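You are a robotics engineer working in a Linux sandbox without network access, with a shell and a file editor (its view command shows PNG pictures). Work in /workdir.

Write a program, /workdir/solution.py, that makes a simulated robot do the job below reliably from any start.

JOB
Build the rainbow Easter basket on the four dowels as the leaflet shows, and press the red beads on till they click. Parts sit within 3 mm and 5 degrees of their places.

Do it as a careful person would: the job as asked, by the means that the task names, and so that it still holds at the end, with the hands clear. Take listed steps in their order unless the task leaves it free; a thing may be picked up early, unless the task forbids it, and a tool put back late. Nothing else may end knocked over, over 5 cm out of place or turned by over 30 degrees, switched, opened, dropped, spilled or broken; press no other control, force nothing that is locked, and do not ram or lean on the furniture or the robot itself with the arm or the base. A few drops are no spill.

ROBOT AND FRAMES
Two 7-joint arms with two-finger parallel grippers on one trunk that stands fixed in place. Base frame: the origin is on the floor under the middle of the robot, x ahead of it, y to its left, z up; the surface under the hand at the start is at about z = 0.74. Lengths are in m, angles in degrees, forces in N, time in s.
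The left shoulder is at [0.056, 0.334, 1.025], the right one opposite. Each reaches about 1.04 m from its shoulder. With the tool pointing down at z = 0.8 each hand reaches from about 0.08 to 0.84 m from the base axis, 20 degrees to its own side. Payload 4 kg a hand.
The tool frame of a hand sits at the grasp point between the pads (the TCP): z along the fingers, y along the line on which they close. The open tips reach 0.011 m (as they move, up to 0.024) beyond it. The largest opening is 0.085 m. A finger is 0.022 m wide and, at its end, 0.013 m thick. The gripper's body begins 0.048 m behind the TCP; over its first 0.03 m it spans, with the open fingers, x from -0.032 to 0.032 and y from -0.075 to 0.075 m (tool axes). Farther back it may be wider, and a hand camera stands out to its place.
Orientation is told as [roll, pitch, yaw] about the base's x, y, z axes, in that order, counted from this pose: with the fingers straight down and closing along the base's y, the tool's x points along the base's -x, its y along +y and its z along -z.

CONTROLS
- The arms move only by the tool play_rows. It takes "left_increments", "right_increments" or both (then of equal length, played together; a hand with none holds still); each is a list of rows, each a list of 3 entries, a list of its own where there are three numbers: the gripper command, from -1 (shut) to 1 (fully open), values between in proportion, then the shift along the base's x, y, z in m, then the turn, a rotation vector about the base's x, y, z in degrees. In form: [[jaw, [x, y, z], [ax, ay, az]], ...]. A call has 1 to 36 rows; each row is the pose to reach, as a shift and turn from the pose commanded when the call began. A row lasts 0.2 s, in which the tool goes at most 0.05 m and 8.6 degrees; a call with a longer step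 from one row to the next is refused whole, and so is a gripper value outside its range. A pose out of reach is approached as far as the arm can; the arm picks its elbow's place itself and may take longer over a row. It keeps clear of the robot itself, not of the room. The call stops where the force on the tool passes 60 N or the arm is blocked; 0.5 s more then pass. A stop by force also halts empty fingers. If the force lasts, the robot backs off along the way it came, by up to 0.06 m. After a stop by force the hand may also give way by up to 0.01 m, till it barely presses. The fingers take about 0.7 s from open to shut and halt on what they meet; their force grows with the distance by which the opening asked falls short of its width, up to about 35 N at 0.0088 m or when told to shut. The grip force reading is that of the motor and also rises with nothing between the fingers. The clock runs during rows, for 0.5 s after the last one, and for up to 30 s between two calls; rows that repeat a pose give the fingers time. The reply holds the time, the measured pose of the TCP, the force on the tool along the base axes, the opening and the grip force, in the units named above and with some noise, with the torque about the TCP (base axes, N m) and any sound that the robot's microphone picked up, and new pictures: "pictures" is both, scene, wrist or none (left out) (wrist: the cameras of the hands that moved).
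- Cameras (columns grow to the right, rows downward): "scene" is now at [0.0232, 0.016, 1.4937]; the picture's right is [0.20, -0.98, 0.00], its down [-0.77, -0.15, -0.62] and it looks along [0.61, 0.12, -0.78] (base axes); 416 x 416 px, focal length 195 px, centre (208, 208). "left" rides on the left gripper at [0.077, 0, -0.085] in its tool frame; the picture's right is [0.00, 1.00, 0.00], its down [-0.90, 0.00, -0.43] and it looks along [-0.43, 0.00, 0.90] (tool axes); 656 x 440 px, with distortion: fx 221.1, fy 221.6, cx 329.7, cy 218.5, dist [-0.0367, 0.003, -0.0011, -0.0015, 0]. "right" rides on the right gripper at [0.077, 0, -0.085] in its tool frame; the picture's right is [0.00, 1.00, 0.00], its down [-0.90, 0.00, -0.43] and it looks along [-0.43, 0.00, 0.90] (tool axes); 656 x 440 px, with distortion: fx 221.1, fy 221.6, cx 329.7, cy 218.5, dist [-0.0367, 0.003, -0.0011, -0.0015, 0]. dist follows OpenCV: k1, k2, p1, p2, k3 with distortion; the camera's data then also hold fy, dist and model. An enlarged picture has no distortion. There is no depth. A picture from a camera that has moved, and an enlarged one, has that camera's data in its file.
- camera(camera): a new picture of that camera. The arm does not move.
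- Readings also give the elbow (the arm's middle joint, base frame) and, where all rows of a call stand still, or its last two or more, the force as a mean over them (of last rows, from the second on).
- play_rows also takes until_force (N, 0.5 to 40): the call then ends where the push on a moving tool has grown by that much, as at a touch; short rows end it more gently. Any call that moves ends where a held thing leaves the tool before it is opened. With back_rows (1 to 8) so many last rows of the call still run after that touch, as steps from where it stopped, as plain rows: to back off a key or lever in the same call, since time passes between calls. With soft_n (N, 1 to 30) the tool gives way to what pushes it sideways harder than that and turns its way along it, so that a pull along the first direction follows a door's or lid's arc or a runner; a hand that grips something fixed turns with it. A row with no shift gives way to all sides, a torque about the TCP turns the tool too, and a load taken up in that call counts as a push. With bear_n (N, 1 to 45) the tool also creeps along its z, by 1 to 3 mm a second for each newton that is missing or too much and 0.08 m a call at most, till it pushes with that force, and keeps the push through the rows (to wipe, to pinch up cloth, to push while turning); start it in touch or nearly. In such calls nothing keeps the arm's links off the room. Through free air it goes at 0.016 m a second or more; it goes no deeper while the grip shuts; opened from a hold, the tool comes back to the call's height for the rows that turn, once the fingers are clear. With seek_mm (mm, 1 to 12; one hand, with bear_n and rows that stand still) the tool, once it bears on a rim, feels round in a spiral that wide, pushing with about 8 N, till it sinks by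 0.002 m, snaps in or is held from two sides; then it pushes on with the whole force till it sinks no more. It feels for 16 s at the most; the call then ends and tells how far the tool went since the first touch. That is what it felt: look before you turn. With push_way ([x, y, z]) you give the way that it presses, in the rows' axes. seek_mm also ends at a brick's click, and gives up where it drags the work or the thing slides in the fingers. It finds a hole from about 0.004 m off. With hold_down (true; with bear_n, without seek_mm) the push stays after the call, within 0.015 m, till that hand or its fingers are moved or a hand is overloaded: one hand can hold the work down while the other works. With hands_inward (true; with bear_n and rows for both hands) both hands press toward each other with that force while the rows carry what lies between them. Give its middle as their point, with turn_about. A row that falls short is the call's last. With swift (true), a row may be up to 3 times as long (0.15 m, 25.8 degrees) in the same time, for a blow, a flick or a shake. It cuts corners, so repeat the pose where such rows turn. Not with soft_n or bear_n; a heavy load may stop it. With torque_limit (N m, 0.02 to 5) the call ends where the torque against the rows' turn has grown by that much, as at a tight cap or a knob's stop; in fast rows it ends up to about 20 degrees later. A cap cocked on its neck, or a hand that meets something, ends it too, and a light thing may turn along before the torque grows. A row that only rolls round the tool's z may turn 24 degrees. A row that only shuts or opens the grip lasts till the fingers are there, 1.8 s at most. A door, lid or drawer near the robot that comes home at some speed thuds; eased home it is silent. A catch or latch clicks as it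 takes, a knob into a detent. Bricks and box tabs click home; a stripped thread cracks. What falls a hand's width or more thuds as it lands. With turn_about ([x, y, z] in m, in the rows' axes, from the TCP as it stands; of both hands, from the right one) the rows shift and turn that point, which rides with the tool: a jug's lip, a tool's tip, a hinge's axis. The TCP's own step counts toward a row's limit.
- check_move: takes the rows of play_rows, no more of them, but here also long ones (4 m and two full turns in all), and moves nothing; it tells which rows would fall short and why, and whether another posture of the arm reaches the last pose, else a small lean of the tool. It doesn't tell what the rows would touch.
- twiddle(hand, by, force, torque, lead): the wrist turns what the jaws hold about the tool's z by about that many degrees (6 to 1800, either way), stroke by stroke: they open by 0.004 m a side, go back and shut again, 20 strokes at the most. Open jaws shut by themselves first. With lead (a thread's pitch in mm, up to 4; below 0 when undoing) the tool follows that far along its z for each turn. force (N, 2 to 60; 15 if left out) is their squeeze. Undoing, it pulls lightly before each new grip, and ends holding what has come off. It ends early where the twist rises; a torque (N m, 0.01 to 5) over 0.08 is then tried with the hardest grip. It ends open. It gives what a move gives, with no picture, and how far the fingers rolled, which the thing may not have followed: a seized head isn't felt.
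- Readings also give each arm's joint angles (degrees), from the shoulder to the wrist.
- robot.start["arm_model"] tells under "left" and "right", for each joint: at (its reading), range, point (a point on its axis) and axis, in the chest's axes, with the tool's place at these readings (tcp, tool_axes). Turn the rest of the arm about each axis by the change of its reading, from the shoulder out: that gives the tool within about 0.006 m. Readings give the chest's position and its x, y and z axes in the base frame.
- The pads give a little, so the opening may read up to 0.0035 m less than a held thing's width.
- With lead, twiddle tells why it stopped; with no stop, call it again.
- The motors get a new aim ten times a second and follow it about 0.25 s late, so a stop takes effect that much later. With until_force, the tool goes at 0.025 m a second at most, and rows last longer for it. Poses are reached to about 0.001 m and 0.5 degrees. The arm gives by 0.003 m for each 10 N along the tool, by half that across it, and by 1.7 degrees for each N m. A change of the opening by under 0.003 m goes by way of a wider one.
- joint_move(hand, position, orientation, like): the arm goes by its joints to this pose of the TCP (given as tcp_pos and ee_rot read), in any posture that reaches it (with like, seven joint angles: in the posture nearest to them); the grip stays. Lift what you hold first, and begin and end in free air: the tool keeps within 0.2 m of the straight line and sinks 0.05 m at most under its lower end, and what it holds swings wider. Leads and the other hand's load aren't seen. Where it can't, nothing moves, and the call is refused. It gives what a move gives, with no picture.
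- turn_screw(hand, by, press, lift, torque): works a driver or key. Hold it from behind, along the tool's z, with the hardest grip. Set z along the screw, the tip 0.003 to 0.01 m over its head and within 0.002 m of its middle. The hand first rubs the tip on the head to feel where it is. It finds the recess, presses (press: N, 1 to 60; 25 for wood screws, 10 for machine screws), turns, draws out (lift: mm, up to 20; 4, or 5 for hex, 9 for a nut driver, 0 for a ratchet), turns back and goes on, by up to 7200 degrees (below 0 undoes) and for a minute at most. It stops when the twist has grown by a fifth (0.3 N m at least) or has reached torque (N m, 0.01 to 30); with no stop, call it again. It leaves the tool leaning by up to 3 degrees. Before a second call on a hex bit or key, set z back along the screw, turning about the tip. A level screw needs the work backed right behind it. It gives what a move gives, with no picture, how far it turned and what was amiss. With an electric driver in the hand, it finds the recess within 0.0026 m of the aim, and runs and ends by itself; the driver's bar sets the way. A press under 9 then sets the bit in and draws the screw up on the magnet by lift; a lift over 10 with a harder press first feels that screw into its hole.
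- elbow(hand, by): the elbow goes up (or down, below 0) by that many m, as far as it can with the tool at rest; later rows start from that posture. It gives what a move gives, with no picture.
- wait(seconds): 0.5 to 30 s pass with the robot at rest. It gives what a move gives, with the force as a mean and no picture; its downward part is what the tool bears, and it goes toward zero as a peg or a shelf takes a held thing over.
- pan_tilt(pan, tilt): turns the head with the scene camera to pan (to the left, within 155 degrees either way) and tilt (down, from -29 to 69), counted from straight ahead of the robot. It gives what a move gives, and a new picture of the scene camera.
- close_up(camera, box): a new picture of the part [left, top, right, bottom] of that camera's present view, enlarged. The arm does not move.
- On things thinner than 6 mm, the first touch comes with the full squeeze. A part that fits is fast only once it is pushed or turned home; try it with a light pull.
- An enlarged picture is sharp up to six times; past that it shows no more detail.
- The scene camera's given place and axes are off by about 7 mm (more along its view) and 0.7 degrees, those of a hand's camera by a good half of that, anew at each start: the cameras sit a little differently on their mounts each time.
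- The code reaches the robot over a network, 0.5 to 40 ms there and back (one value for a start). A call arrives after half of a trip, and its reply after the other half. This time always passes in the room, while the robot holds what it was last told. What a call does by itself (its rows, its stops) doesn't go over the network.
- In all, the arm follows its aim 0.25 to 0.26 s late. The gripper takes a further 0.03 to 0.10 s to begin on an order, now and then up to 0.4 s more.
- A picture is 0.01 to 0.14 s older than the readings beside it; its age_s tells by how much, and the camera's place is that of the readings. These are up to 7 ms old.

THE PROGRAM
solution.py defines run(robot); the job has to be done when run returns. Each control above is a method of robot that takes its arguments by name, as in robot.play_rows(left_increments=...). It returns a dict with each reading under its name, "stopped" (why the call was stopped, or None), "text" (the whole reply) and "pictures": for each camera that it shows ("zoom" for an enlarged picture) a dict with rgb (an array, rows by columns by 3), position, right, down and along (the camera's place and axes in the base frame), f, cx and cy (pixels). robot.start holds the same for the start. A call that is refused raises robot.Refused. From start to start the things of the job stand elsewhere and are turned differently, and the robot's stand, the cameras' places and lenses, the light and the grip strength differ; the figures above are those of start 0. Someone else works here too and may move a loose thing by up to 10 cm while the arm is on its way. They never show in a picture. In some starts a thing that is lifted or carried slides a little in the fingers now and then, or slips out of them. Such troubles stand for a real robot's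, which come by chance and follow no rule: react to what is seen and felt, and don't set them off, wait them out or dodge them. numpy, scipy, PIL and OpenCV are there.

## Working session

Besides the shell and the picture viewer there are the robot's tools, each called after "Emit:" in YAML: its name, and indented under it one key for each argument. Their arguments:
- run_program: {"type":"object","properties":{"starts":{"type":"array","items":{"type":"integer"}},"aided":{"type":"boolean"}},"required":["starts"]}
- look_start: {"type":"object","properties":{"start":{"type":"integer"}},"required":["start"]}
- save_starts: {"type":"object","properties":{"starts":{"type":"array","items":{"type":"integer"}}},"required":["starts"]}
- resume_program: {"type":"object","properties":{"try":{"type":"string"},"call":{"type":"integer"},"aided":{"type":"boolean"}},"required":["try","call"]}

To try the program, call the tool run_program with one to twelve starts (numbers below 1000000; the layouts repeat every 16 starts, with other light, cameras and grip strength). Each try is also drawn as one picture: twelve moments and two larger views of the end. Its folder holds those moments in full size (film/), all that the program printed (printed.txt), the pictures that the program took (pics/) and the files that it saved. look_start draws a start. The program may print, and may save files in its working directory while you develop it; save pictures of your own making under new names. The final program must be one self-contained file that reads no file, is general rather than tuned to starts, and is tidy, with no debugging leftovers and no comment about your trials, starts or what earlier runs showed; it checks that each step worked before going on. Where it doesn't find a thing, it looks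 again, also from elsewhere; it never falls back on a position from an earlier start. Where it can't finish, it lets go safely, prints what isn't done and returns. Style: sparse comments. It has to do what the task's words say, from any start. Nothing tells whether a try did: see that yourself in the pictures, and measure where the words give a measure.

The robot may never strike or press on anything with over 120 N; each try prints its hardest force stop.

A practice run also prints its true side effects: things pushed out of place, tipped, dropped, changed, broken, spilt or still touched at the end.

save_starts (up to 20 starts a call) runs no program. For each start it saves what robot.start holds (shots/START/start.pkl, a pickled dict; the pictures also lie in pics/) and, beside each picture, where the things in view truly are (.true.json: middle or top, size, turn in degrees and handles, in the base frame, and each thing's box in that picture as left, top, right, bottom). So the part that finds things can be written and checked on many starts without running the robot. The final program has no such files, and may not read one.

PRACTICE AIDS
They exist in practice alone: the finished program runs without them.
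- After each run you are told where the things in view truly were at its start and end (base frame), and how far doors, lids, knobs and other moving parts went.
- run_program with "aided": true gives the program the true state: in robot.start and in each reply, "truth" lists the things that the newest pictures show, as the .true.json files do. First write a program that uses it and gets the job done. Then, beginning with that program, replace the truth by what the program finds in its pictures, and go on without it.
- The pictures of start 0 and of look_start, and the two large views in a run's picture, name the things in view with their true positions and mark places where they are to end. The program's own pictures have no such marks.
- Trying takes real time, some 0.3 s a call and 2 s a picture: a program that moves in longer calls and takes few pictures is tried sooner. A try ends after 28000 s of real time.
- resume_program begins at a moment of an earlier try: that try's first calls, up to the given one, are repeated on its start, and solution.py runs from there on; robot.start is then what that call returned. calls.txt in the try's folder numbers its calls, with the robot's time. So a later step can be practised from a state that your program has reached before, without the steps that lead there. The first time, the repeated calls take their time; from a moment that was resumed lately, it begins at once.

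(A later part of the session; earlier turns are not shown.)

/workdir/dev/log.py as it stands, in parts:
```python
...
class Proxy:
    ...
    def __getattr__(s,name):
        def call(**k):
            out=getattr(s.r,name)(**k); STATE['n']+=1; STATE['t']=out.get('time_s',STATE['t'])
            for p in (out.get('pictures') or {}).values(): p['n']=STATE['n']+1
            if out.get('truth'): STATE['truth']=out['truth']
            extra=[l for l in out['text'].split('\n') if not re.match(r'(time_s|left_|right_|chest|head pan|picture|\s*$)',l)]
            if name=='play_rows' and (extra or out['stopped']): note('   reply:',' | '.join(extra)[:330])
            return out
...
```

Emit:
run_program:
  starts: [3,9]

```text
start 3: the program ran to its end; ended at 274 s after 187 calls; force stops 0; side effects: none; picture: runs/010_start3/film.png
truly, at the start (base frame, m): dowel base middle [0.348, 0.039, 0.794], turned -164.0 degrees; basket slat middle [0.362, -0.138, 0.752], turned -90.0 degrees; basket slat middle [0.426, 0.277, 0.752], turned 94.0 degrees; basket slat middle [0.409, -0.324, 0.752], turned 4.0 degrees; basket slat middle [0.596, 0.271, 0.752], turned -112.0 degrees; basket slat middle [0.294, 0.226, 0.752], turned 91.0 degrees; basket slat middle [0.47, -0.139, 0.752], turned -92.0 degrees; basket slat middle [0.36, 0.432, 0.752], turned 138.0 degrees; basket slat middle [0.596, -0.173, 0.752], turned -74.0 degrees; basket slat middle [0.292, -0.232, 0.752], turned 79.0 degrees; basket slat middle [0.364, 0.262, 0.752], turned -90.0 degrees; basket slat middle [0.416, -0.139, 0.752], turned -88.0 degrees; basket slat middle [0.526, 0.261, 0.752], turned -90.0 degrees; basket hoop middle [0.57, 0.048, 0.792], turned -177.0 degrees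; wooden bead middle [0.243, 0.398, 0.749], turned 67.0 degrees; wooden bead middle [0.499, 0.41, 0.757], turned -4.0 degrees
truly, at the end (base frame, m): dowel base middle [0.347, 0.039, 0.794], turned -164.0 degrees; basket slat middle [0.294, 0.023, 0.772], turned -74.0 degrees; basket slat middle [0.399, 0.055, 0.772], turned 106.0 degrees; basket slat middle [0.379, -0.069, 0.752], turned 33.0 degrees; basket slat middle [0.452, 0.205, 0.752], turned 120.0 degrees; basket slat middle [0.294, 0.226, 0.752], turned 91.0 degrees; basket slat middle [0.47, -0.139, 0.752], turned -92.0 degrees; basket slat middle [0.36, 0.432, 0.752], turned 138.0 degrees; basket slat middle [0.596, -0.173, 0.752], turned -74.0 degrees; basket slat middle [0.292, -0.232, 0.752], turned 79.0 degrees; basket slat middle [0.364, 0.262, 0.752], turned -90.0 degrees; basket slat middle [0.417, -0.144, 0.752], turned -89.0 degrees; basket slat middle [0.526, 0.261, 0.752], turned -90.0 degrees; basket hoop middle [0.57, 0.048, 0.792], turned -177.0 degrees; wooden bead middle [0.243, 0.398, 0.749], turned 67.0 degrees; wooden bead middle [0.499, 0.41, 0.757], turned -4.0 degrees
Trying again: the blue slat slipped out of the fingers.
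Trying again: the left hand could not get to [ 0.36 -0.01  0.88].
dev stop
time 274 calls 187 troubles 2

start 9: the program ran to its end; ended at 196 s after 141 calls; force stops 0; side effects: none; picture: runs/010_start9/film.png
truly, at the start (base frame, m): dowel base middle [0.35, 0.071, 0.794], turned -91.0 degrees; basket slat middle [0.342, -0.128, 0.752], turned -91.0 degrees; basket slat middle [0.399, 0.31, 0.752], turned 87.0 degrees; basket slat middle [0.51, -0.015, 0.752], turned 6.0 degrees; basket slat middle [0.567, 0.267, 0.752], turned -89.0 degrees; basket slat middle [0.528, 0.442, 0.752], turned 114.0 degrees; basket slat middle [0.379, -0.347, 0.752], turned -96.0 degrees; basket slat middle [0.459, 0.269, 0.752], turned -93.0 degrees; basket slat middle [0.509, -0.128, 0.752], turned -16.0 degrees; basket slat middle [0.288, -0.127, 0.752], turned -93.0 degrees; basket slat middle [0.351, 0.272, 0.752], turned -91.0 degrees; basket slat middle [0.396, -0.13, 0.752], turned -89.0 degrees; basket slat middle [0.513, 0.268, 0.752], turned -91.0 degrees; basket hoop middle [0.577, 0.109, 0.792], turned -174.0 degrees; wooden bead middle [0.448, 0.372, 0.757], turned 137.0 degrees; wooden bead middle [0.28, 0.296, 0.757], turned -147.0 degrees
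truly, at the end (base frame, m): dowel base middle [0.35, 0.071, 0.794], turned -91.0 degrees; basket slat middle [0.405, 0.071, 0.772], turned -91.0 degrees; basket slat middle [0.296, 0.072, 0.772], turned 89.0 degrees; basket slat middle [0.35, 0.016, 0.781], turned 0.0 degrees; basket slat middle [0.567, 0.267, 0.752], turned -89.0 degrees; basket slat middle [0.528, 0.442, 0.752], turned 114.0 degrees; basket slat middle [0.379, -0.347, 0.752], turned -96.0 degrees; basket slat middle [0.459, 0.269, 0.752], turned -93.0 degrees; basket slat middle [0.509, -0.128, 0.752], turned -16.0 degrees; basket slat middle [0.288, -0.127, 0.752], turned -93.0 degrees; basket slat middle [0.351, 0.272, 0.752], turned -91.0 degrees; basket slat middle [0.396, -0.13, 0.752], turned -89.0 degrees; basket slat middle [0.513, 0.268, 0.752], turned -91.0 degrees; basket hoop middle [0.577, 0.109, 0.792], turned -174.0 degrees; wooden bead middle [0.448, 0.372, 0.757], turned 137.0 degrees; wooden bead middle [0.28, 0.296, 0.757], turned -147.0 degrees
dev stop
time 196 calls 141 troubles 0
```

```bash
cd /workdir; cat runs/010_start3/notes.txt | cut -c1-330; echo; cat runs/010_start9/notes.txt | cut -c1-260
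```

```text
[1 6s]    reply: right joints allow a turn about the tool's z of: [330.0, -90.0]
[2 10s]    reply: left joints allow a turn about the tool's z of: [240.0, -150.0]
[4 11s]    fit green base pics[5] q=0.97 d=[-0.3 -2.5 -0. ] r=[-0.   0.  -0.1]
[4 11s]    fit green base pics[5] q=0.98 d=[-0. -0. -0.] r=[-0.  0. -0.]
[4 11s] find_base [0.3464 0.0356 0.767 ] y15.9 rp[ 0. -0.]
[5 14s]    reply: left hand out of reach, approached as far as the arm can: row 8 (row 8: joint 1 at its end (1 is at the shoulder); short by 0.004 m and 4.0 degrees) | left joints allow a turn about the tool's z of: [170.0, -180.0]
[5 14s] travel SHORT goal [0.405  0.0028 0.917 ] lean[ 0. -0.] tw-102 str0.522 left at [0.3637 0.0341 0.9258] F[-0.1  0.1  1.1] w0.0851 j[175.4 -51.8  93.9 103.   52.9  78.7   9.8]
[8 16s]    reply: left hand out of reach, approached as far as the arm can: row 1 (row 1: joint 1 at its end (1 is at the shoulder); short by 0.031 m and 6.0 degrees) | left joints allow a turn about the tool's z of: [170.0, -180.0]
[8 16s] travel SHORT goal [0.2359 0.0387 0.9192] lean[ 15. -16.] tw-20 str0.429 left at [0.3633 0.0343 0.9257] F[-0.1  0.1  0.1] w0.0851 j[175.4 -51.6  93.9 103.1  52.8  78.7   9.7]
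[11 19s]    reply: left joints allow a turn about the tool's z of: [270.0, -160.0]
[14 23s]    reply: left joints allow a turn about the tool's z of: [280.0, -160.0]
[17 27s]    reply: left hand out of reach, approached as far as the arm can: row 6 (row 6: joint 1 at its end (1 is at the shoulder); short by 0.014 m and 4.0 degrees) | left joints allow a turn about the tool's z of: [310.0, -40.0]
[17 27s] travel SHORT goal [ 0.3775 -0.0239  0.917 ] lean[ 0. -0.] tw102 str0.522 left at [0.387  0.015  0.9182] F[-0.6  0.4  0.3] w0.0851 j[ 175.3  -60.8   88.9   97.7   57.5   83.5 -135.9]
[19 28s]    fit green base pics[8, 11, 14, 17, 20] q=0.96 d=[ 2.3  2.3 -0.2] r=[-0.   0.3  0.2]
[19 28s] calibrate left [0.348  0.0384 0.7668] y16.1 rp[ 0. -0.] mount [-0.0024  0.0003  0.0001] [-0.1   0.   -0.27]
[20 34s]    reply: left joints allow a turn about the tool's z of: [140.0, -250.0]
[21 38s]    reply: right joints allow a turn about the tool's z of: [350.0, -130.0]
[24 41s]    reply: right joints allow a turn about the tool's z of: [280.0, -150.0]
[27 45s]    reply: right joints allow a turn about the tool's z of: [250.0, -250.0]
[28 46s]    reply: right joints allow a turn about the tool's z of: [240.0, -250.0]
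[31 50s]    reply: right joints allow a turn about the tool's z of: [10.0, -280.0]
[34 52s]    reply: right joints allow a turn about the tool's z of: [100.0, -350.0]
[36 54s]    fit green base pics[24, 27, 31, 34, 37] q=0.95 d=[-0.3 -0.1  0.9] r=[-0.2  0.2  0.2]
[36 54s] calibrate right [0.3477 0.0382 0.7677] y16.3 rp[ 0. -0.] mount [-0.      0.0018 -0.0079] [-0.13  0.1   0.21]
[37 57s]    reply: right joints allow a turn about the tool's z of: [220.0, -260.0]
[40 60s]    reply: right joints allow a turn about the tool's z of: [150.0, -200.0]
[43 64s]    reply: right joints allow a turn about the tool's z of: [330.0, -80.0]
[44 68s]    reply: left joints allow a turn about the tool's z of: [250.0, -150.0]
[47 70s]    reply: left joints allow a turn about the tool's z of: [190.0, -160.0]
[49 72s] survey 17 parts leaflet [0.6977 0.1582 0.74  ] 10.4s pu[ 0.362 -0.14 ] pu[0.428 0.274] bl[ 0.41  -0.326] bl[0.596 0.27 ] gr[ 0.47  -0.138] gr[0.294 0.224] ye[0.36  0.432] ye[ 0.598 -0.174] or[0.366 0.26 ] or[ 0.292 -0.234] pi[ 0.416 -0.138] pi[0.526 0.26 ] wh[0.57  0.048] re[ 0.59  -0.072] re[ 0.53  -0.106] re[0.246 0.3
[49 72s] ====== purple 0
[49 72s] grasp purple slat [0.4277 0.2742 0.752 ] y96.0 rp[ 0. -0.] left direct=True lean[ 0. -0.] off-0.000 bite3.0 room14 span0.0180 tw-75 0.1s
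[50 85s]    reply: left joints allow a turn about the tool's z of: [160.0, -260.0]
[53 88s]    reply: left joints allow a turn about the tool's z of: [170.0, -260.0]
[55 89s]    fit purple slat pics[53, 56] q=0.94 d=[3.  1.1 0.6] r=[-0.5  0.1 -2. ]
[55 89s] grasp purple slat [0.4263 0.277  0.7525] y94.0 rp[ 0. -0.] left direct=True lean[ 0. -0.] off0.000 bite3.5 room14 span0.0180 tw-77 0.1s
[56 92s]    reply: left joints allow a turn about the tool's z of: [170.0, -240.0]
[58 94s]    fit purple slat pics[59] q=0.99 d=[-0.3 -0.2 -0. ] r=[ 0.  0. -0.]
[59 94s]    reply: left joints allow a turn about the tool's z of: [170.0, -240.0]
[60 95s]    reply: left joints allow a turn about the tool's z of: [170.0, -240.0]
[61 96s]    reply: left joints allow a turn about the tool's z of: [170.0, -240.0]
[62 97s]    reply: left joints allow a turn about the tool's z of: [170.0, -240.0]
[63 99s]    reply: left joints allow a turn about the tool's z of: [170.0, -240.0]
[64 100s]    reply: left joints allow a turn about the tool's z of: [170.0, -240.0]
[65 101s]    reply: left joints allow a turn about the tool's z of: [170.0, -240.0]
[66 102s]    reply: left joints allow a turn about the tool's z of: [170.0, -240.0]
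[66 102s] pick True left at [0.4262 0.2764 0.8146] F[-0.1  1.  -0.4] w0.018 hold z 0.0204 planned 0.0209
[67 106s]    reply: left joints allow a turn about the tool's z of: [200.0, -160.0]
[69 107s]    fit purple slat pics[70] q=0.98 d=[-0.  -0.2 -0.2] r=[ 0.1 -0.  -0.2]
[69 107s]    fit green base pics[70] q=0.93 d=[ 0.5  0.2 -0. ] r=[-0.  -0.  -0.2]
[70 108s]    reply: left joints allow a turn about the tool's z of: [200.0, -160.0]
[71 109s]    reply: left joints allow a turn about the tool's z of: [200.0, -160.0]
[72 109s]    reply: left joints allow a turn about the tool's z of: [200.0, -160.0]
[73 110s]    reply: left joints allow a turn about the tool's z of: [200.0, -160.0]
[74 111s]    reply: left joints allow a turn about the tool's z of: [200.0, -160.0]
[75 112s]    reply: left joints allow a turn about the tool's z of: [200.0, -160.0]
[75 112s] line_up True left at [0.4002 0.053  0.8676] F[0.  1.2 0.2] w0.018 base [0.3482 0.0385 0.7677] y16.1 rp[ 0. -0.] err[-0.6 -0.7 74.9] tw-35 lean[ 0.1 -0.2]
[76 114s]    reply: left joints allow a turn about the tool's z of: [200.0, -160.0]
[76 114s] sink left 0.5 left at [0.4    0.0546 0.8562] F[-0.4  0.1  0.6] w0.018
[77 114s]    fit purple slat pics[78] q=0.98 d=[-0.4  0.   0.3] r=[-0.1  0.   0. ]
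[78 118s]    reply: left joints allow a turn about the tool's z of: [200.0, -150.0]
[78 118s] sink left -1.1 left at [0.3995 0.0535 0.7954] F[-0.1 -0.5 -0.2] w0.018
[79 119s]    reply: left joints allow a turn about the tool's z of: [200.0, -150.0] | stopped in row 4 (left hand): the force on the tool changed by as much as was asked; the commanded pose now lies on the row's line, as far along as the tool got
[79 119s] sink left 1.8 left at [0.3995 0.054  0.7933] F[ 0.3 -0.9  0.5] w0.018
[80 120s]    reply: left joints allow a turn about the tool's z of: [200.0, -150.0]
[81 122s]    reply: left joints allow a turn about the tool's z of: [200.0, -170.0]
[81 122s] seat True
[83 123s]    fit purple slat pics[84] q=0.92 d=[0.5 1.3 0.5] r=[-0.2  0.5 -0.2]
[83 123s] ====== purple 1
[83 123s] grasp purple slat [ 0.3617 -0.1398  0.752 ] y88.0 rp[ 0. -0.] right direct=True lean[ 0. -0.] off0.000 bite3.0 room14 span0.0180 tw56 0.9s
[84 128s]    reply: left joints allow a turn about the tool's z of: [140.0, -260.0]
[85 132s]    reply: right joints allow a turn about the tool's z of: [330.0, -210.0]
[88 135s]    reply: right joints allow a turn about the tool's z of: [320.0, -190.0]
[90 136s]    fit purple slat pics[88, 91] q=0.98 d=[1.1 0.3 1.3] r=[1.6 0.  1.7]
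[90 136s] grasp purple slat [ 0.3614 -0.1387  0.7525] y89.7 rp[ 0. -0.] right direct=True lean[ 0. -0.] off0.000 bite3.5 room14 span0.0180 tw57 0.7s
[91 139s]    reply: right joints allow a turn about the tool's z of: [300.0, -190.0]
[93 140s]    fit purple slat pics[94] q=0.97 d=[-0.6 -0.2  0. ] r=[ 0.  0. -0.]
[94 141s]    reply: right joints allow a turn about the tool's z of: [300.0, -190.0]
[95 143s]    reply: right joints allow a turn about the tool's z of: [300.0, -180.0]
[96 144s]    reply: right joints allow a turn about the tool's z of: [300.0, -180.0]
[97 146s]    reply: right joints allow a turn about the tool's z of: [300.0, -190.0]
[98 147s]    reply: right joints allow a turn about the tool's z of: [300.0, -190.0]
[98 147s] pick True right at [ 0.3626 -0.1394  0.8182] F[-0.8  0.  -0.3] w0.0178 hold z 0.0212 planned 0.0209
[99 150s]    reply: right joints allow a turn about the tool's z of: [260.0, -190.0]
[101 151s]    fit purple slat pics[102] q=0.98 d=[1.9 0.  0.8] r=[ 0.   0.3 -0.1]
[101 151s]    fit green base pics[102] q=0.96 d=[-0.9 -0.2  0. ] r=[-0.  0. -0.]
[102 152s]    reply: right joints allow a turn about the tool's z of: [260.0, -190.0]
[102 152s] line_up True right at [0.2951 0.021  0.8682] F[-0.3 -0.2  0.6] w0.0178 base [0.3473 0.038  0.7677] y16.0 rp[ 0. -0.] err[ 0.   0.  75.6] tw50 lean[0.2 0.2]
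[103 155s]    reply: right joints allow a turn about the tool's z of: [260.0, -190.0]
[103 155s] sink left 0.1 right at [0.2946 0.0219 0.8557] F[1.1 0.3 0.2] w0.0178
[104 155s]    fit purple slat pics[105] q=0.98 d=[-0.2  0.2 -0.3] r=[-0.4 -0.1  0. ]
[105 158s]    reply: right joints allow a turn about the tool's z of: [270.0, -180.0]
[105 158s] sink left -0.6 right at [0.2942 0.0216 0.7962] F[ 1.1 -0.5 -0.4] w0.0178
[106 160s]    reply: right joints allow a turn about the tool's z of: [270.0, -180.0] | stopped in row 5 (right hand): the force on the tool changed by as much as was asked; the commanded pose now lies on the row's line, as far along as the tool got
[106 160s] sink left 2.2 right at [0.2945 0.0214 0.794 ] F[-0.6 -0.2  0.4] w0.0178
[107 161s]    reply: right joints allow a turn about the tool's z of: [270.0, -180.0]
[108 163s]    reply: right joints allow a turn about the tool's z of: [260.0, -190.0]
[108 163s] seat True
[110 164s]    fit purple slat pics[111] q=0.99 d=[ 0.4  0.5 -0.3] r=[0.  1.2 0. ]
[110 164s] ====== blue 2
[110 164s] grasp blue slat [ 0.4097 -0.3258  0.752 ] y4.0 rp[ 0. -0.] right direct=True lean[ 0. -0.] off0.000 bite3.0 room14 span0.0180 tw3 0.0s
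[111 168s]    reply: right joints allow a turn about the tool's z of: [250.0, -270.0]
[114 171s]    reply: right joints allow a turn about the tool's z of: [270.0, -260.0]
[116 172s]    fit blue slat pics[114, 117] q=0.98 d=[-0.1  1.9  2. ] r=[ 0.8 -0.3  0.3]
[116 172s] grasp blue slat [ 0.4094 -0.3239  0.7525] y4.3 rp[ 0. -0.] right direct=True lean[ 0. -0.] off0.000 bite3.5 room14 span0.0180 tw3 0.0s
[117 174s]    reply: right joints allow a turn about the tool's z of: [250.0, -240.0]
[119 175s]    fit blue slat pics[120] q=0.98 d=[-0.3 -0.4  0. ] r=[ 0.   0.  -0.1]
[120 176s]    reply: right joints allow a turn about the tool's z of: [250.0, -240.0]
[121 177s]    reply: right joints allow a turn about the tool's z of: [250.0, -240.0]
[122 179s]    reply: right joints allow a turn about the tool's z of: [250.0, -240.0]
[123 180s]    reply: right joints allow a turn about the tool's z of: [250.0, -240.0]
[124 182s]    reply: right joints allow a turn about the tool's z of: [250.0, -240.0]
[125 182s]    reply: right joints allow a turn about the tool's z of: [250.0, -240.0]
[125 182s] pick True right at [ 0.4091 -0.324   0.8151] F[ 0.5 -0.1 -0.5] w0.0179 hold z 0.0211 planned 0.0209
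[126 186s]    reply: right joints allow a turn about the tool's z of: [200.0, -260.0]
[128 188s]    fit blue slat pics[129] q=0.99 d=[ 0.2 -0.1 -4.5] r=[-0.  -0.1  0.1]
[128 188s]    fit green base pics[129] q=0.97 d=[-0.2  0.8  0. ] r=[-0.   0.  -0.2]
[129 189s]    reply: right joints allow a turn about the tool's z of: [200.0, -260.0]
[131 190s]    fit blue slat pics[132] q=0.98 d=[-0.2 -0.3  0.2] r=[0.4 0.2 0. ]
[131 190s]    fit green base pics[132] q=0.95 d=[-0. -0.  0.] r=[0. 0. 0.]
[132 191s]    reply: right joints allow a turn about the tool's z of: [200.0, -260.0]
[133 192s]    reply: right joints allow a turn about the tool's z of: [200.0, -260.0]
[134 192s]    reply: right joints allow a turn about the tool's z of: [200.0, -260.0]
[135 194s]    reply: right joints allow a turn about the tool's z of: [200.0, -260.0] | stopped in row 1 (right hand): the held thing left the tool; the commanded pose is now the measured one
[135 194s] TROUBLE in line_up the blue slat slipped out of the fingers
[136 195s]    reply: right joints allow a turn about the tool's z of: [200.0, -260.0]
[137 196s]    reply: right joints allow a turn about the tool's z of: [210.0, -270.0]
[138 198s]    reply: right joints allow a turn about the tool's z of: [220.0, -260.0]
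[141 200s]    reply: right joints allow a turn about the tool's z of: [150.0, -200.0]
[144 204s]    reply: right joints allow a turn about the tool's z of: [330.0, -80.0]
[145 207s]    reply: left joints allow a turn about the tool's z of: [250.0, -150.0]
[148 210s]    reply: left joints allow a turn about the tool's z of: [190.0, -160.0]
[150 211s] survey 15 parts leaflet [0.6989 0.1428 0.74  ] 9.3s bl[0.597 0.269] bl[ 0.379 -0.067] gr[ 0.469 -0.139] gr[0.293 0.227] ye[ 0.597 -0.173] ye[0.361 0.433] or[ 0.291 -0.235] or[0.365 0.261] pi[ 0.417 -0.143] pi[0.525 0.261] wh[0.569 0.047] re[ 0.589 -0.073] re[ 0.529 -0.105] re[0.245 0.397] re[0.499 0.415]
[150 211s] ====== blue 2
[150 211s] grasp blue slat [0.5969 0.2688 0.752 ] y68.0 rp[ 0. -0.] left direct=True lean[ 0. -0.] off0.000 bite3.0 room14 span0.0180 tw75 0.3s
[151 223s]    reply: left joints allow a turn about the tool's z of: [310.0, -90.0]
[154 226s]    reply: left joints allow a turn about the tool's z of: [300.0, -80.0]
[156 227s]    fit blue slat pics[154, 157] q=0.98 d=[1.6 1.1 0.7] r=[ 0.7  0.1 -0.1]
[156 227s] grasp blue slat [0.5965 0.2707 0.7525] y67.9 rp[ 0. -0.] left direct=True lean[ 0. -0.] off0.000 bite3.5 room14 span0.0180 tw75 0.2s
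[157 229s]    reply: left joints allow a turn about the tool's z of: [300.0, -90.0]
[159 230s]    fit blue slat pics[160] q=0.99 d=[0.3 0.1 0. ] r=[-0.  0.  0.]
[160 231s]    reply: left joints allow a turn about the tool's z of: [300.0, -90.0]
[161 232s]    reply: left joints allow a turn about the tool's z of: [300.0, -90.0]
[162 233s]    reply: left joints allow a turn about the tool's z of: [300.0, -90.0]
[163 235s]    reply: left joints allow a turn about the tool's z of: [300.0, -90.0]
[164 236s]    reply: left joints allow a turn about the tool's z of: [300.0, -90.0]
[165 237s]    reply: left joints allow a turn about the tool's z of: [300.0, -90.0]
[166 238s]    reply: left joints allow a turn about the tool's z of: [300.0, -90.0]
[166 238s] pick True left at [0.5962 0.2716 0.8159] F[ 0.3 -0.8  0.2] w0.018 hold z 0.0211 planned 0.0209
[167 242s]    reply: left hand out of reach, approached as far as the arm can: row 14 (row 14: joint 1 at its end (1 is at the shoulder); short by 0.006 m and 1.0 degrees) | left joints allow a turn about the tool's z of: [290.0, -60.0]
[167 242s] travel SHORT goal [ 0.3619 -0.0142  0.8753] lean[ 0. -0.] tw65 str0.490 left at [0.4362 0.0319 0.8854] F[ 0.   0.9 -0.1] w0.018 j[ 175.4  -63.3   93.3   95.6   63.7   84.1 -117.3]
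[167 242s] TROUBLE in reach the left hand could not get to [ 0.36 -0.01  0.88]
[167 242s] free_spot [0.4537 0.2032 0.7736] lean[ 0. -0.] 2.3s
[168 248s]    reply: left joints allow a turn about the tool's z of: [200.0, -150.0]
[169 250s]    reply: left joints allow a turn about the tool's z of: [200.0, -150.0] | stopped in row 11 (left hand): the force on the tool changed by as much as was asked; the commanded pose now lies on the row's line, as far along as the tool got
[170 251s]    reply: left joints allow a turn about the tool's z of: [200.0, -150.0]
[171 252s]    reply: left joints allow a turn about the tool's z of: [200.0, -150.0]
[172 253s]    reply: left joints allow a turn about the tool's z of: [200.0, -190.0]
[172 253s] lay_down left at [0.4531 0.2057 0.8156] F[ 0.  -0.1 -0.4] w0.0289
[173 258s]    reply: left joints allow a turn about the tool's z of: [250.0, -150.0]
[176 260s]    reply: left joints allow a turn about the tool's z of: [190.0, -150.0]
[179 264s]    reply: left joints allow a turn about the tool's z of: [140.0, -250.0]
[180 268s]    reply: right joints allow a turn about the tool's z of: [210.0, -260.0]
[181 270s]    reply: right joints allow a turn about the tool's z of: [220.0, -260.0]
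[184 272s]    reply: right joints allow a turn about the tool's z of: [140.0, -200.0]
[185 273s]    reply: right joints allow a turn about the tool's z of: [150.0, -200.0]
[187 274s] survey 15 parts leaflet [0.6989 0.1428 0.74  ] 8.1s bl[ 0.379 -0.067] bl[0.453 0.205] gr[ 0.469 -0.139] gr[0.293 0.225] ye[ 0.597 -0.173] ye[0.359 0.433] or[0.365 0.261] or[ 0.291 -0.235] pi[ 0.417 -0.143] pi[0.527 0.261] wh[0.569 0.047] re[ 0.589 -0.073] re[ 0.529 -0.105] re[0.245 0.397] re[0.499 0.415]

[1 5s]    reply: right joints allow a turn about the tool's z of: [280.0, -140.0]
[2 10s]    reply: left joints allow a turn about the tool's z of: [260.0, -180.0]
[4 11s]    fit green base pics[5] q=0.82 d=[-1.   5.8 -0. ] r=[-0.  -0.  -0.9]
[4 11s]    fit green base pics[5] q=0.82 d=[-0.1  0.2 -0. ] r=[-0.   0.  -0.4]
[4 11s] find_base [0.351 0.074 0.767] y-1.3 rp[ 0. -0.]
[5 14s]    reply: left joints allow a turn about the tool's z of: [130.0, -340.0]
[8 17s]    reply: left joints allow a turn about the tool's z of: [230.0, -220.0]
[11 22s]    reply: left joints allow a turn about the tool's z of: [180.0, -180.0]
[14 26s]    reply: left joints allow a turn about the tool's z of: [290.0, -230.0]
[17 29s]    reply: left joints allow a turn about the tool's z of: [340.0, -130.0]
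[19 30s]    fit green base pics[8, 11, 14, 17, 20] q=0.95 d=[-0.6 -2.3  0.1] r=[ 0.  -0.1 -0.1]
[19 30s] calibrate left [0.3503 0.0717 0.7671] y-1.3 rp[ 0. -0.] mount [ 0.0013  0.0005 -0.0028] [0.   0.08 0.2 ]
[20 36s]    reply: left joints allow a turn about the tool's z of: [80.0, -330.0]
[21 40s]    reply: right joints allow a turn about the tool's z of: [340.0, -130.0]
[24 42s]    reply: right joints allow a turn about the tool's z of: [270.0, -140.0]
[27 46s]    reply: right joints allow a turn about the tool's z of: [240.0, -250.0]
[30 48s]    reply: right joints allow a turn about the tool's z of: [10.0, -280.0]
[33 52s]    reply: right joints allow a turn about the tool's z of: [100.0, -340.0]
[35 52s]    fit green base pics[24, 27, 30, 33, 36] q=0.95 d=[-0.1 -0.2  0.4] r=[-0.2  0.1  0.1]
[35 52s] calibrate right [0.3503 0.0714 0.7674] y-1.2 rp[ 0. -0.] mount [-0.0004  0.0048  0.0096] [ 0.34  0.15 -0.17]
[36 56s]    reply: right joints allow a turn about the tool's z of: [210.0, -260.0]
[39 59s]    reply: right joints allow a turn about the tool's z of: [140.0, -200.0]
[42 63s]    reply: right joints allow a turn about the tool's z of: [330.0, -80.0]
[43 66s]    reply: left joints allow a turn about the tool's z of: [240.0, -230.0]
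[46 68s]    reply: left joints allow a turn about the tool's z of: [270.0, -170.0]
[48 70s] survey 17 parts leaflet [0.6983 0.0434 0.74  ] 10.2s pu[0.4   0.311] pu[ 0.342 -0.129] bl[0.568 0.265] bl[ 0.51  -0.015] gr[ 0.38  -0.351] gr[0.528 0.443] ye[0.46  0.269] ye[ 0.51  -0.129] or[0.352 0.271] or[ 0.288 -0.129] pi[ 0.398 -0.131] pi[0.512 0
[48 70s] ====== purple 0
[48 70s] grasp purple slat [0.4003 0.3114 0.752 ] y88.0 rp[ 0. -0.] left direct=True lean[ 0. -0.] off0.000 bite3.0 room9 span0.0180 tw-88 0.5s
[49 83s]    reply: left joints allow a turn about the tool's z of: [140.0, -340.0]
[52 85s]    reply: left joints allow a turn about the tool's z of: [160.0, -360.0]
[54 86s]    fit purple slat pics[52, 55] q=0.90 d=[-1.   0.6  0.8] r=[-0.6 -0.  -1.2]
[54 86s] grasp purple slat [0.3996 0.3105 0.7525] y86.8 rp[ 0. -0.] left direct=True lean[ 0. -0.] off0.000 bite3.5 room9 span0.0180 tw-89 0.5s
[55 89s]    reply: left joints allow a turn about the tool's z of: [160.0, -340.0]
[57 90s]    fit purple slat pics[58] q=0.99 d=[-0.   0.1  0. ] r=[-0. -0. -0.]
[58 91s]    reply: left joints allow a turn about the tool's z of: [150.0, -340.0]
[59 94s]    reply: left joints allow a turn about the tool's z of: [150.0, -340.0]
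[60 95s]    reply: left joints allow a turn about the tool's z of: [150.0, -340.0]
[61 96s]    reply: left joints allow a turn about the tool's z of: [150.0, -340.0]
[62 97s]    reply: left joints allow a turn about the tool's z of: [150.0, -340.0]
[62 97s] pick True left at [0.4006 0.3122 0.8173] F[-0.1 -0.1 -0.6] w0.0183 hold z 0.0224 planned 0.0209
[63 100s]    reply: left joints allow a turn about the tool's z of: [210.0, -250.0]
[65 101s]    fit purple slat pics[66] q=0.98 d=[-0.3 -0.3 -0. ] r=[ 0.2 -0.2  0. ]
[65 101s]    fit green base pics[66] q=0.95 d=[-0.1 -0.1  0. ] r=[ 0.  -0.  -0.1]
[66 102s]    reply: left joints allow a turn about the tool's z of: [210.0, -240.0]
[67 103s]    reply: left joints allow a turn about the tool's z of: [210.0, -240.0]
[68 104s]    reply: left joints allow a turn about the tool's z of: [210.0, -240.0]
[69 105s]    reply: left joints allow a turn about the tool's z of: [210.0, -240.0]
[70 105s]    reply: left joints allow a turn about the tool's z of: [210.0, -240.0]
[71 106s]    reply: left joints allow a turn about the tool's z of: [210.0, -240.0]
[71 106s] line_up True left at [0.2942 0.0732 0.8698] F[ 0.3  0.3 -0.8] w0.0183 base [0.3501 0.0714 0.7674] y-1.3 rp[ 0. -0.] err[-0.4  0.3 75.4] tw-43 lean[-0.  -0.5]
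[72 109s]    reply: left joints allow a turn about the tool's z of: [200.0, -240.0]
[72 109s] sink left -1.3 left at [0.2941 0.0731 0.8561] F[-0.1 -0.2  0.2] w0.0183
[73 109s]    fit purple slat pics[74] q=0.96 d=[-0.2 -0.1  0. ] r=[-0.2  0.1 -0.1]
[74 112s]    reply: left joints allow a turn about the tool's z of: [200.0, -290.0]
[74 112s] sink left 1.5 left at [0.2944 0.0726 0.7999] F[ 0.1 -0.1  0.2] w0.0183
[75 114s]    reply: left joints allow a turn about the tool's z of: [200.0, -290.0] | stopped in row 7 (left hand): the force on the tool changed by as much as was asked; the commanded pose now lies on the row's line, as far along as the tool got
[75 114s] sink left 1.5 left at [0.2943 0.0732 0.7949] F[0.6 0.  0.4] w0.0183
[76 115s]    reply: left joints allow a turn about the tool's z of: [200.0, -290.0]
[77 117s]    reply: left joints allow a turn about the tool's z of: [210.0, -260.0]
[77 117s] seat True
[79 118s]    fit purple slat pics[80] q=0.99 d=[ 0.5  0.1 -0.2] r=[ 0.1 -0.5 -0.1]
[79 118s] ====== purple 1
[79 118s] grasp purple slat [ 0.3423 -0.1286  0.752 ] y88.0 rp[ 0. -0.] right direct=True lean[ 0. -0.] off0.000 bite3.0 room14 span0.0180 tw52 0.1s
[80 122s]    reply: left joints allow a turn about the tool's z of: [80.0, -330.0]
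[81 126s]    reply: right joints allow a turn about the tool's z of: [330.0, -130.0]
[82 127s]    reply: right joints allow a turn about the tool's z of: [330.0, -130.0]
[85 129s]    reply: right joints allow a turn about the tool's z of: [320.0, -200.0]
[87 130s]    fit purple slat pics[85, 88] q=0.94 d=[-0.1 -0.3  1.1] r=[ 2.  -0.2  0.8]
[87 130s] grasp purple slat [ 0.3426 -0.1287  0.7525] y88.8 rp[ 0. -0.] right direct=True lean[ 0. -0.] off0.000 bite3.5 room14 span0.0180 tw53 0.0s
[88 132s]    reply: right joints allow a turn about the tool's z of: [300.0, -190.0]
[90 133s]    fit purple slat pics[91] q=0.98 d=[0.1 0.1 0. ] r=[ 0.  0. -0.]
[91 134s]    reply: right joints allow a turn about the tool's z of: [300.0, -190.0]
[92 135s]    reply: right joints allow a turn about the tool's z of: [300.0, -190.0]
[93 138s]    reply: right joints allow a turn about the tool's z of: [300.0, -190.0]
[94 138s]    reply: right joints allow a turn about the tool's z of: [300.0, -190.0]
[95 140s]    reply: right joints allow a turn about the tool's z of: [300.0, -190.0]
[96 140s]    reply: right joints allow a turn about the tool's z of: [300.0, -190.0]
[96 140s] pick True right at [ 0.3422 -0.1286  0.8154] F[ 0.  -0.4  0.3] w0.0181 hold z 0.0216 planned 0.0209
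[97 144s]    reply: right joints allow a turn about the tool's z of: [260.0, -180.0]
[99 145s]    fit purple slat pics[100] q=0.98 d=[ 0.4 -0.4  0.8] r=[ 0.2 -0.2 -0. ]
[99 145s]    fit green base pics[100] q=0.90 d=[ 0.1 -0.5 -0. ] r=[ 0.  -0.   0.1]
[100 146s]    reply: right joints allow a turn about the tool's z of: [260.0, -180.0]
[101 147s]    reply: right joints allow a turn about the tool's z of: [260.0, -180.0]
[102 147s]    reply: right joints allow a turn about the tool's z of: [260.0, -180.0]
[103 148s]    reply: right joints allow a turn about the tool's z of: [260.0, -180.0]
[104 149s]    reply: right joints allow a turn about the tool's z of: [260.0, -180.0]
[105 150s]    reply: right joints allow a turn about the tool's z of: [260.0, -180.0]
[105 150s] line_up True right at [0.4051 0.0701 0.8683] F[ 0.6  0.4 -0.2] w0.0181 base [0.3502 0.0708 0.7674] y-1.2 rp[ 0. -0.] err[ 0.5  0.6 75.6] tw40 lean[-0.3 -0.6]
[106 153s]    reply: right joints allow a turn about the tool's z of: [260.0, -180.0]
[106 153s] sink left -0.3 right at [0.4055 0.0696 0.8554] F[-2.6 -0.3  0.5] w0.0181
[107 153s]    fit purple slat pics[108] q=0.96 d=[-0.   0.3 -0. ] r=[-0.7  0.2 -0. ]
[108 156s]    reply: right joints allow a turn about the tool's z of: [260.0, -180.0]
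[108 156s] sink left -0.7 right at [0.4061 0.0694 0.796 ] F[ 0.5 -0.9 -0.3] w0.0181
[109 157s]    reply: right joints allow a turn about the tool's z of: [260.0, -180.0] | stopped in row 5 (right hand): the force on the tool changed by as much as was asked; the commanded pose now lies on the row's line, as far along as the tool got
[109 157s] sink left 2.7 right at [0.4054 0.0698 0.7944] F[ 0.1 -1.3  1.2] w0.0181
[110 158s]    reply: right joints allow a turn about the tool's z of: [260.0, -180.0]
[111 160s]    reply: right joints allow a turn about the tool's z of: [260.0, -180.0]
[111 160s] seat True
[113 161s]    fit purple slat pics[114] q=0.97 d=[ 0.5 -0.7 -0.4] r=[0.  1.  0.4]
[113 161s] ====== blue 2
[113 161s] grasp blue slat [ 0.5103 -0.0146  0.752 ] y4.0 rp[ 0. -0.] right direct=True lean[ 0. -0.] off0.000 bite3.0 room14 span0.0180 tw-31 0.1s
[114 164s]    reply: right joints allow a turn about the tool's z of: [180.0, -250.0]
[117 166s]    reply: right joints allow a turn about the tool's z of: [190.0, -260.0]
[119 168s]    fit blue slat pics[117, 120] q=0.97 d=[-0.1 -0.6  0.8] r=[ 1.3 -0.2  1.9]
[119 168s] grasp blue slat [ 0.5102 -0.0152  0.7525] y5.9 rp[ 0. -0.] right direct=True lean[ 0. -0.] off0.000 bite3.5 room14 span0.0180 tw-29 0.1s
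[120 170s]    reply: right joints allow a turn about the tool's z of: [190.0, -240.0]
[122 171s]    fit blue slat pics[123] q=0.99 d=[-0.1 -0.1  0. ] r=[-0. -0. -0.]
[123 172s]    reply: right joints allow a turn about the tool's z of: [190.0, -240.0]
[124 173s]    reply: right joints allow a turn about the tool's z of: [190.0, -240.0]
[125 175s]    reply: right joints allow a turn about the tool's z of: [190.0, -250.0]
[126 176s]    reply: right joints allow a turn about the tool's z of: [190.0, -250.0]
[127 178s]    reply: right joints allow a turn about the tool's z of: [190.0, -240.0]
[128 178s]    reply: right joints allow a turn about the tool's z of: [190.0, -240.0]
[128 178s] pick True right at [ 0.5083 -0.015   0.8153] F[ 0.5 -0.3 -0.7] w0.0181 hold z 0.0208 planned 0.0209
[129 181s]    reply: right joints allow a turn about the tool's z of: [180.0, -280.0]
[131 182s]    fit blue slat pics[132] q=0.96 d=[ 1.4 -0.2  1.5] r=[ 0.  -0.7 -0.1]
[131 182s]    fit green base pics[132] q=0.94 d=[ 0.6  0.3 -0. ] r=[-0.  -0.   0.3]
[132 184s]    reply: right joints allow a turn about the tool's z of: [180.0, -280.0]
[133 184s]    reply: right joints allow a turn about the tool's z of: [180.0, -280.0]
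[133 184s] line_up True right at [0.3485 0.0164 0.8667] F[0.2 0.4 0.7] w0.0181 base [0.3508 0.0711 0.7674] y-0.9 rp[ 0. -0.] err[-0.4 -0.  66.4] tw-50 lean[-0.1  0.8]
[134 187s]    reply: right joints allow a turn about the tool's z of: [180.0, -280.0]
[134 187s] sink left -0.3 right at [0.3484 0.0163 0.854 ] F[0.3 0.4 0.7] w0.0181
[135 187s]    fit blue slat pics[136] q=0.95 d=[-0.2 -0.  -1. ] r=[-0.1  0.9  0.1]
[136 190s]    reply: right joints allow a turn about the tool's z of: [180.0, -280.0]
[136 190s] sink left -0.3 right at [0.3481 0.016  0.805 ] F[ 0.4 -0.4 -0.5] w0.0181
[137 192s]    reply: right joints allow a turn about the tool's z of: [180.0, -280.0] | stopped in row 5 (right hand): the force on the tool changed by as much as was asked; the commanded pose now lies on the row's line, as far along as the tool got
[137 192s] sink left 2.6 right at [0.3487 0.0164 0.8029] F[-0.2 -0.5  0.7] w0.0181
[138 193s]    reply: right joints allow a turn about the tool's z of: [180.0, -280.0]
[139 195s]    reply: right joints allow a turn about the tool's z of: [180.0, -280.0]
[139 195s] seat True
[141 196s]    fit blue slat pics[142] q=0.97 d=[-0.5 -0.4  0.9] r=[ 0.  -0.3  0.7]
```

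```bash
cd /workdir; sed -i "s/|chest|head pan|picture|/|chest|head pan|picture|(left|right) joints allow|/" dev/log.py; python - <<'E'
import pickle,numpy as np
np.set_printoptions(suppress=True,precision=3)
d=pickle.load(open('shots/0/start.pkl','rb'))
for s in('left','right'):
    m=d['arm_model'][s]
    print(s,type(m), m.keys() if isinstance(m,dict) else '')
    print(m)
for k in range(16):
    d=pickle.load(open(f'shots/{k}/start.pkl','rb')); print(k,d['left_joint angles'],d['right_joint angles'],d['left_elbow'])
E
head -c 1500 runs/009_start18/printed.txt
```

```text
left <class 'dict'> dict_keys(['at', 'range', 'point', 'axis', 'slides', 'tcp', 'tool_axes'])
{'at': [-45.8, 30.98, -77.56, 79.57, 30.23, 92.6, 151.75], 'range': [[-175.0, 175.0], [-126.0, 126.0], [-175.0, 175.0], [2.0, 145.0], [-175.0, 175.0], [-117.0, 117.0], [-175.0, 175.0]], 'point': [[0.06, 0.33, -0.1284], [0.0561, 0.3337, 0.0], [0.1271, 0.4158, 0.1804], [0.1998, 0.4887, 0.3639], [0.3805, 0.3854, 0.3768], [0.4737, 0.3352, 0.3817], [0.4737, 0.335, 0.2142]], 'axis': [[0.0, 0.0, -1.0], [-0.7169, 0.6972, 0.0], [0.3589, 0.369, 0.8574], [0.4293, 0.7504, -0.5026], [0.8801, -0.4726, 0.0461], [0.4731, 0.881, 0.0004], [0.001, 0.0, -1.0]], 'slides': [False, False, False, False, False, False, False], 'tcp': [0.4739, 0.335, 0.0722], 'tool_axes': [[-1.0, -0.0003, -0.001], [-0.0003, 1.0, -0.0001], [0.001, 0.0, -1.0]]}
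right <class 'dict'> dict_keys(['at', 'range', 'point', 'axis', 'slides', 'tcp', 'tool_axes'])
{'at': [20.11, 22.27, -18.49, 74.82, 6.94, 83.99, 141.97], 'range': [[-175.0, 175.0], [-126.0, 126.0], [-175.0, 175.0], [2.0, 145.0], [-175.0, 175.0], [-117.0, 117.0], [-175.0, 175.0]], 'point': [[0.06, -0.33, -0.1284], [0.0618, -0.335, 0.0], [0.1389, -0.3136, 0.1947], [0.21, -0.2812, 0.3901], [0.3694, -0.1484, 0.3691], [0.4523, -0.0834, 0.358], [0.4522, -0.0833, 0.1905]], 'axis': [[0.0, 0.0, 1.0], [-0.3437, 0.9391, 0.0], [-0.3559, -0.1303, -0.9254], [-0.6016, 0.7897, 0.1202], [-0.7834, -0.6127, 0.1047], [-0.6161, 0.7877, 0.0], [-0.0001, -0.0001, 1.0]], 'slides': [False, False, False, False, False, False, False], 'tcp': [0.4522, -0.0832, 0.0485], 'tool_axes': [[-1.0, 0.0001, -0.0001], [0.0001, 1.0, 0.0001], [0.0001, 0.0001, -1.0]]}
0 [-45.8, 31.0, -77.6, 79.6, 30.2, 92.6, 151.7] [20.1, 22.3, -18.5, 74.8, 6.9, 84.0, 142.0] [0.1997, 0.4907, 1.3886]
1 [-18.2, 21.8, -41.2, 85.9, 14.5, 77.8, 156.0] [2.1, 22.9, -39.9, 82.6, 14.7, 79.8, 137.7] [0.2039, 0.3823, 1.4163]
2 [-44.9, 32.3, -78.4, 93.4, 32.1, 80.9, 142.8] [-9.3, 17.9, -45.2, 86.3, 12.7, 81.0, 143.5] [0.2058, 0.491, 1.3849]
3 [134.3, -42.4, 79.3, 85.2, 42.5, 100.8, 131.0] [2.9, 17.2, -32.2, 79.6, 9.1, 85.7, 145.4] [0.2618, 0.5185, 1.3394]
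4 [-37.1, 42.1, -76.5, 78.9, 40.7, 89.4, 144.5] [-14.6, 31.1, -50.7, 82.7, 24.1, 77.5, 142.8] [0.2775, 0.5037, 1.3419]
5 [-10.9, 25.0, -38.3, 82.9, 15.5, 77.5, 151.9] [18.2, 20.8, -18.4, 78.8, 6.6, 81.3, 143.6] [0.2299, 0.3709, 1.4077]
6 [14.0, 27.1, 53.6, 81.1, -21.7, 82.6, -140.7] [18.8, 23.1, -21.9, 72.1, 8.4, 86.4, 140.3] [0.2543, 0.2919, 1.398]
7 [3.9, 16.1, 31.4, 82.5, -8.3, 83.8, -152.6] [48.0, 20.4, 2.7, 78.1, -0.9, 81.5, 134.7] [0.1793, 0.3262, 1.4296]
8 [-19.0, 24.5, -46.8, 83.6, 17.9, 79.6, 151.6] [-4.8, 18.8, -41.7, 85.4, 12.6, 80.5, 142.6] [0.2215, 0.3938, 1.4073]
9 [-29.7, 18.9, -67.6, 86.9, 17.5, 85.9, 141.9] [-11.4, 32.5, -48.8, 82.4, 24.6, 76.2, 141.3] [0.1722, 0.4019, 1.4236]
10 [33.9, 25.2, 68.4, 90.9, -23.7, 80.1, -143.2] [16.8, 23.3, -23.8, 76.6, 9.2, 82.0, 139.9] [0.2174, 0.2341, 1.4044]
11 [-14.4, 27.6, -43.6, 87.2, 19.5, 73.1, 148.4] [-3.5, 20.4, -42.0, 86.0, 13.8, 78.8, 140.6] [0.2419, 0.3833, 1.4021]
12 [27.1, 31.3, 53.9, 78.2, -25.0, 82.8, -154.2] [12.6, 22.7, -28.3, 77.5, 10.6, 82.3, 139.5] [0.2626, 0.2362, 1.3824]
13 [-15.4, 21.8, -37.3, 87.5, 13.5, 75.2, 156.6] [6.2, 33.0, -32.9, 69.7, 17.4, 82.0, 142.8] [0.2072, 0.3787, 1.4171]
14 [-26.9, 38.3, -72.0, 86.1, 36.5, 82.0, 133.5] [-1.4, 19.9, -39.4, 84.9, 12.7, 79.6, 141.4] [0.284, 0.4529, 1.3582]
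15 [10.6, 15.9, 28.2, 88.7, -7.6, 77.3, -161.6] [34.6, 16.2, -9.2, 89.4, 2.7, 74.6, 135.9] [0.1766, 0.3139, 1.4302]
left 60.04167199134827
FAIL right [0.127 0.254 0.869] [0.1681 0.2387 0.8987] [79.4 43.4  0.4 69.5 -0.3 67.1  9.2] , tilt: [6.5, 60.2]
right 60.19870209693909
```

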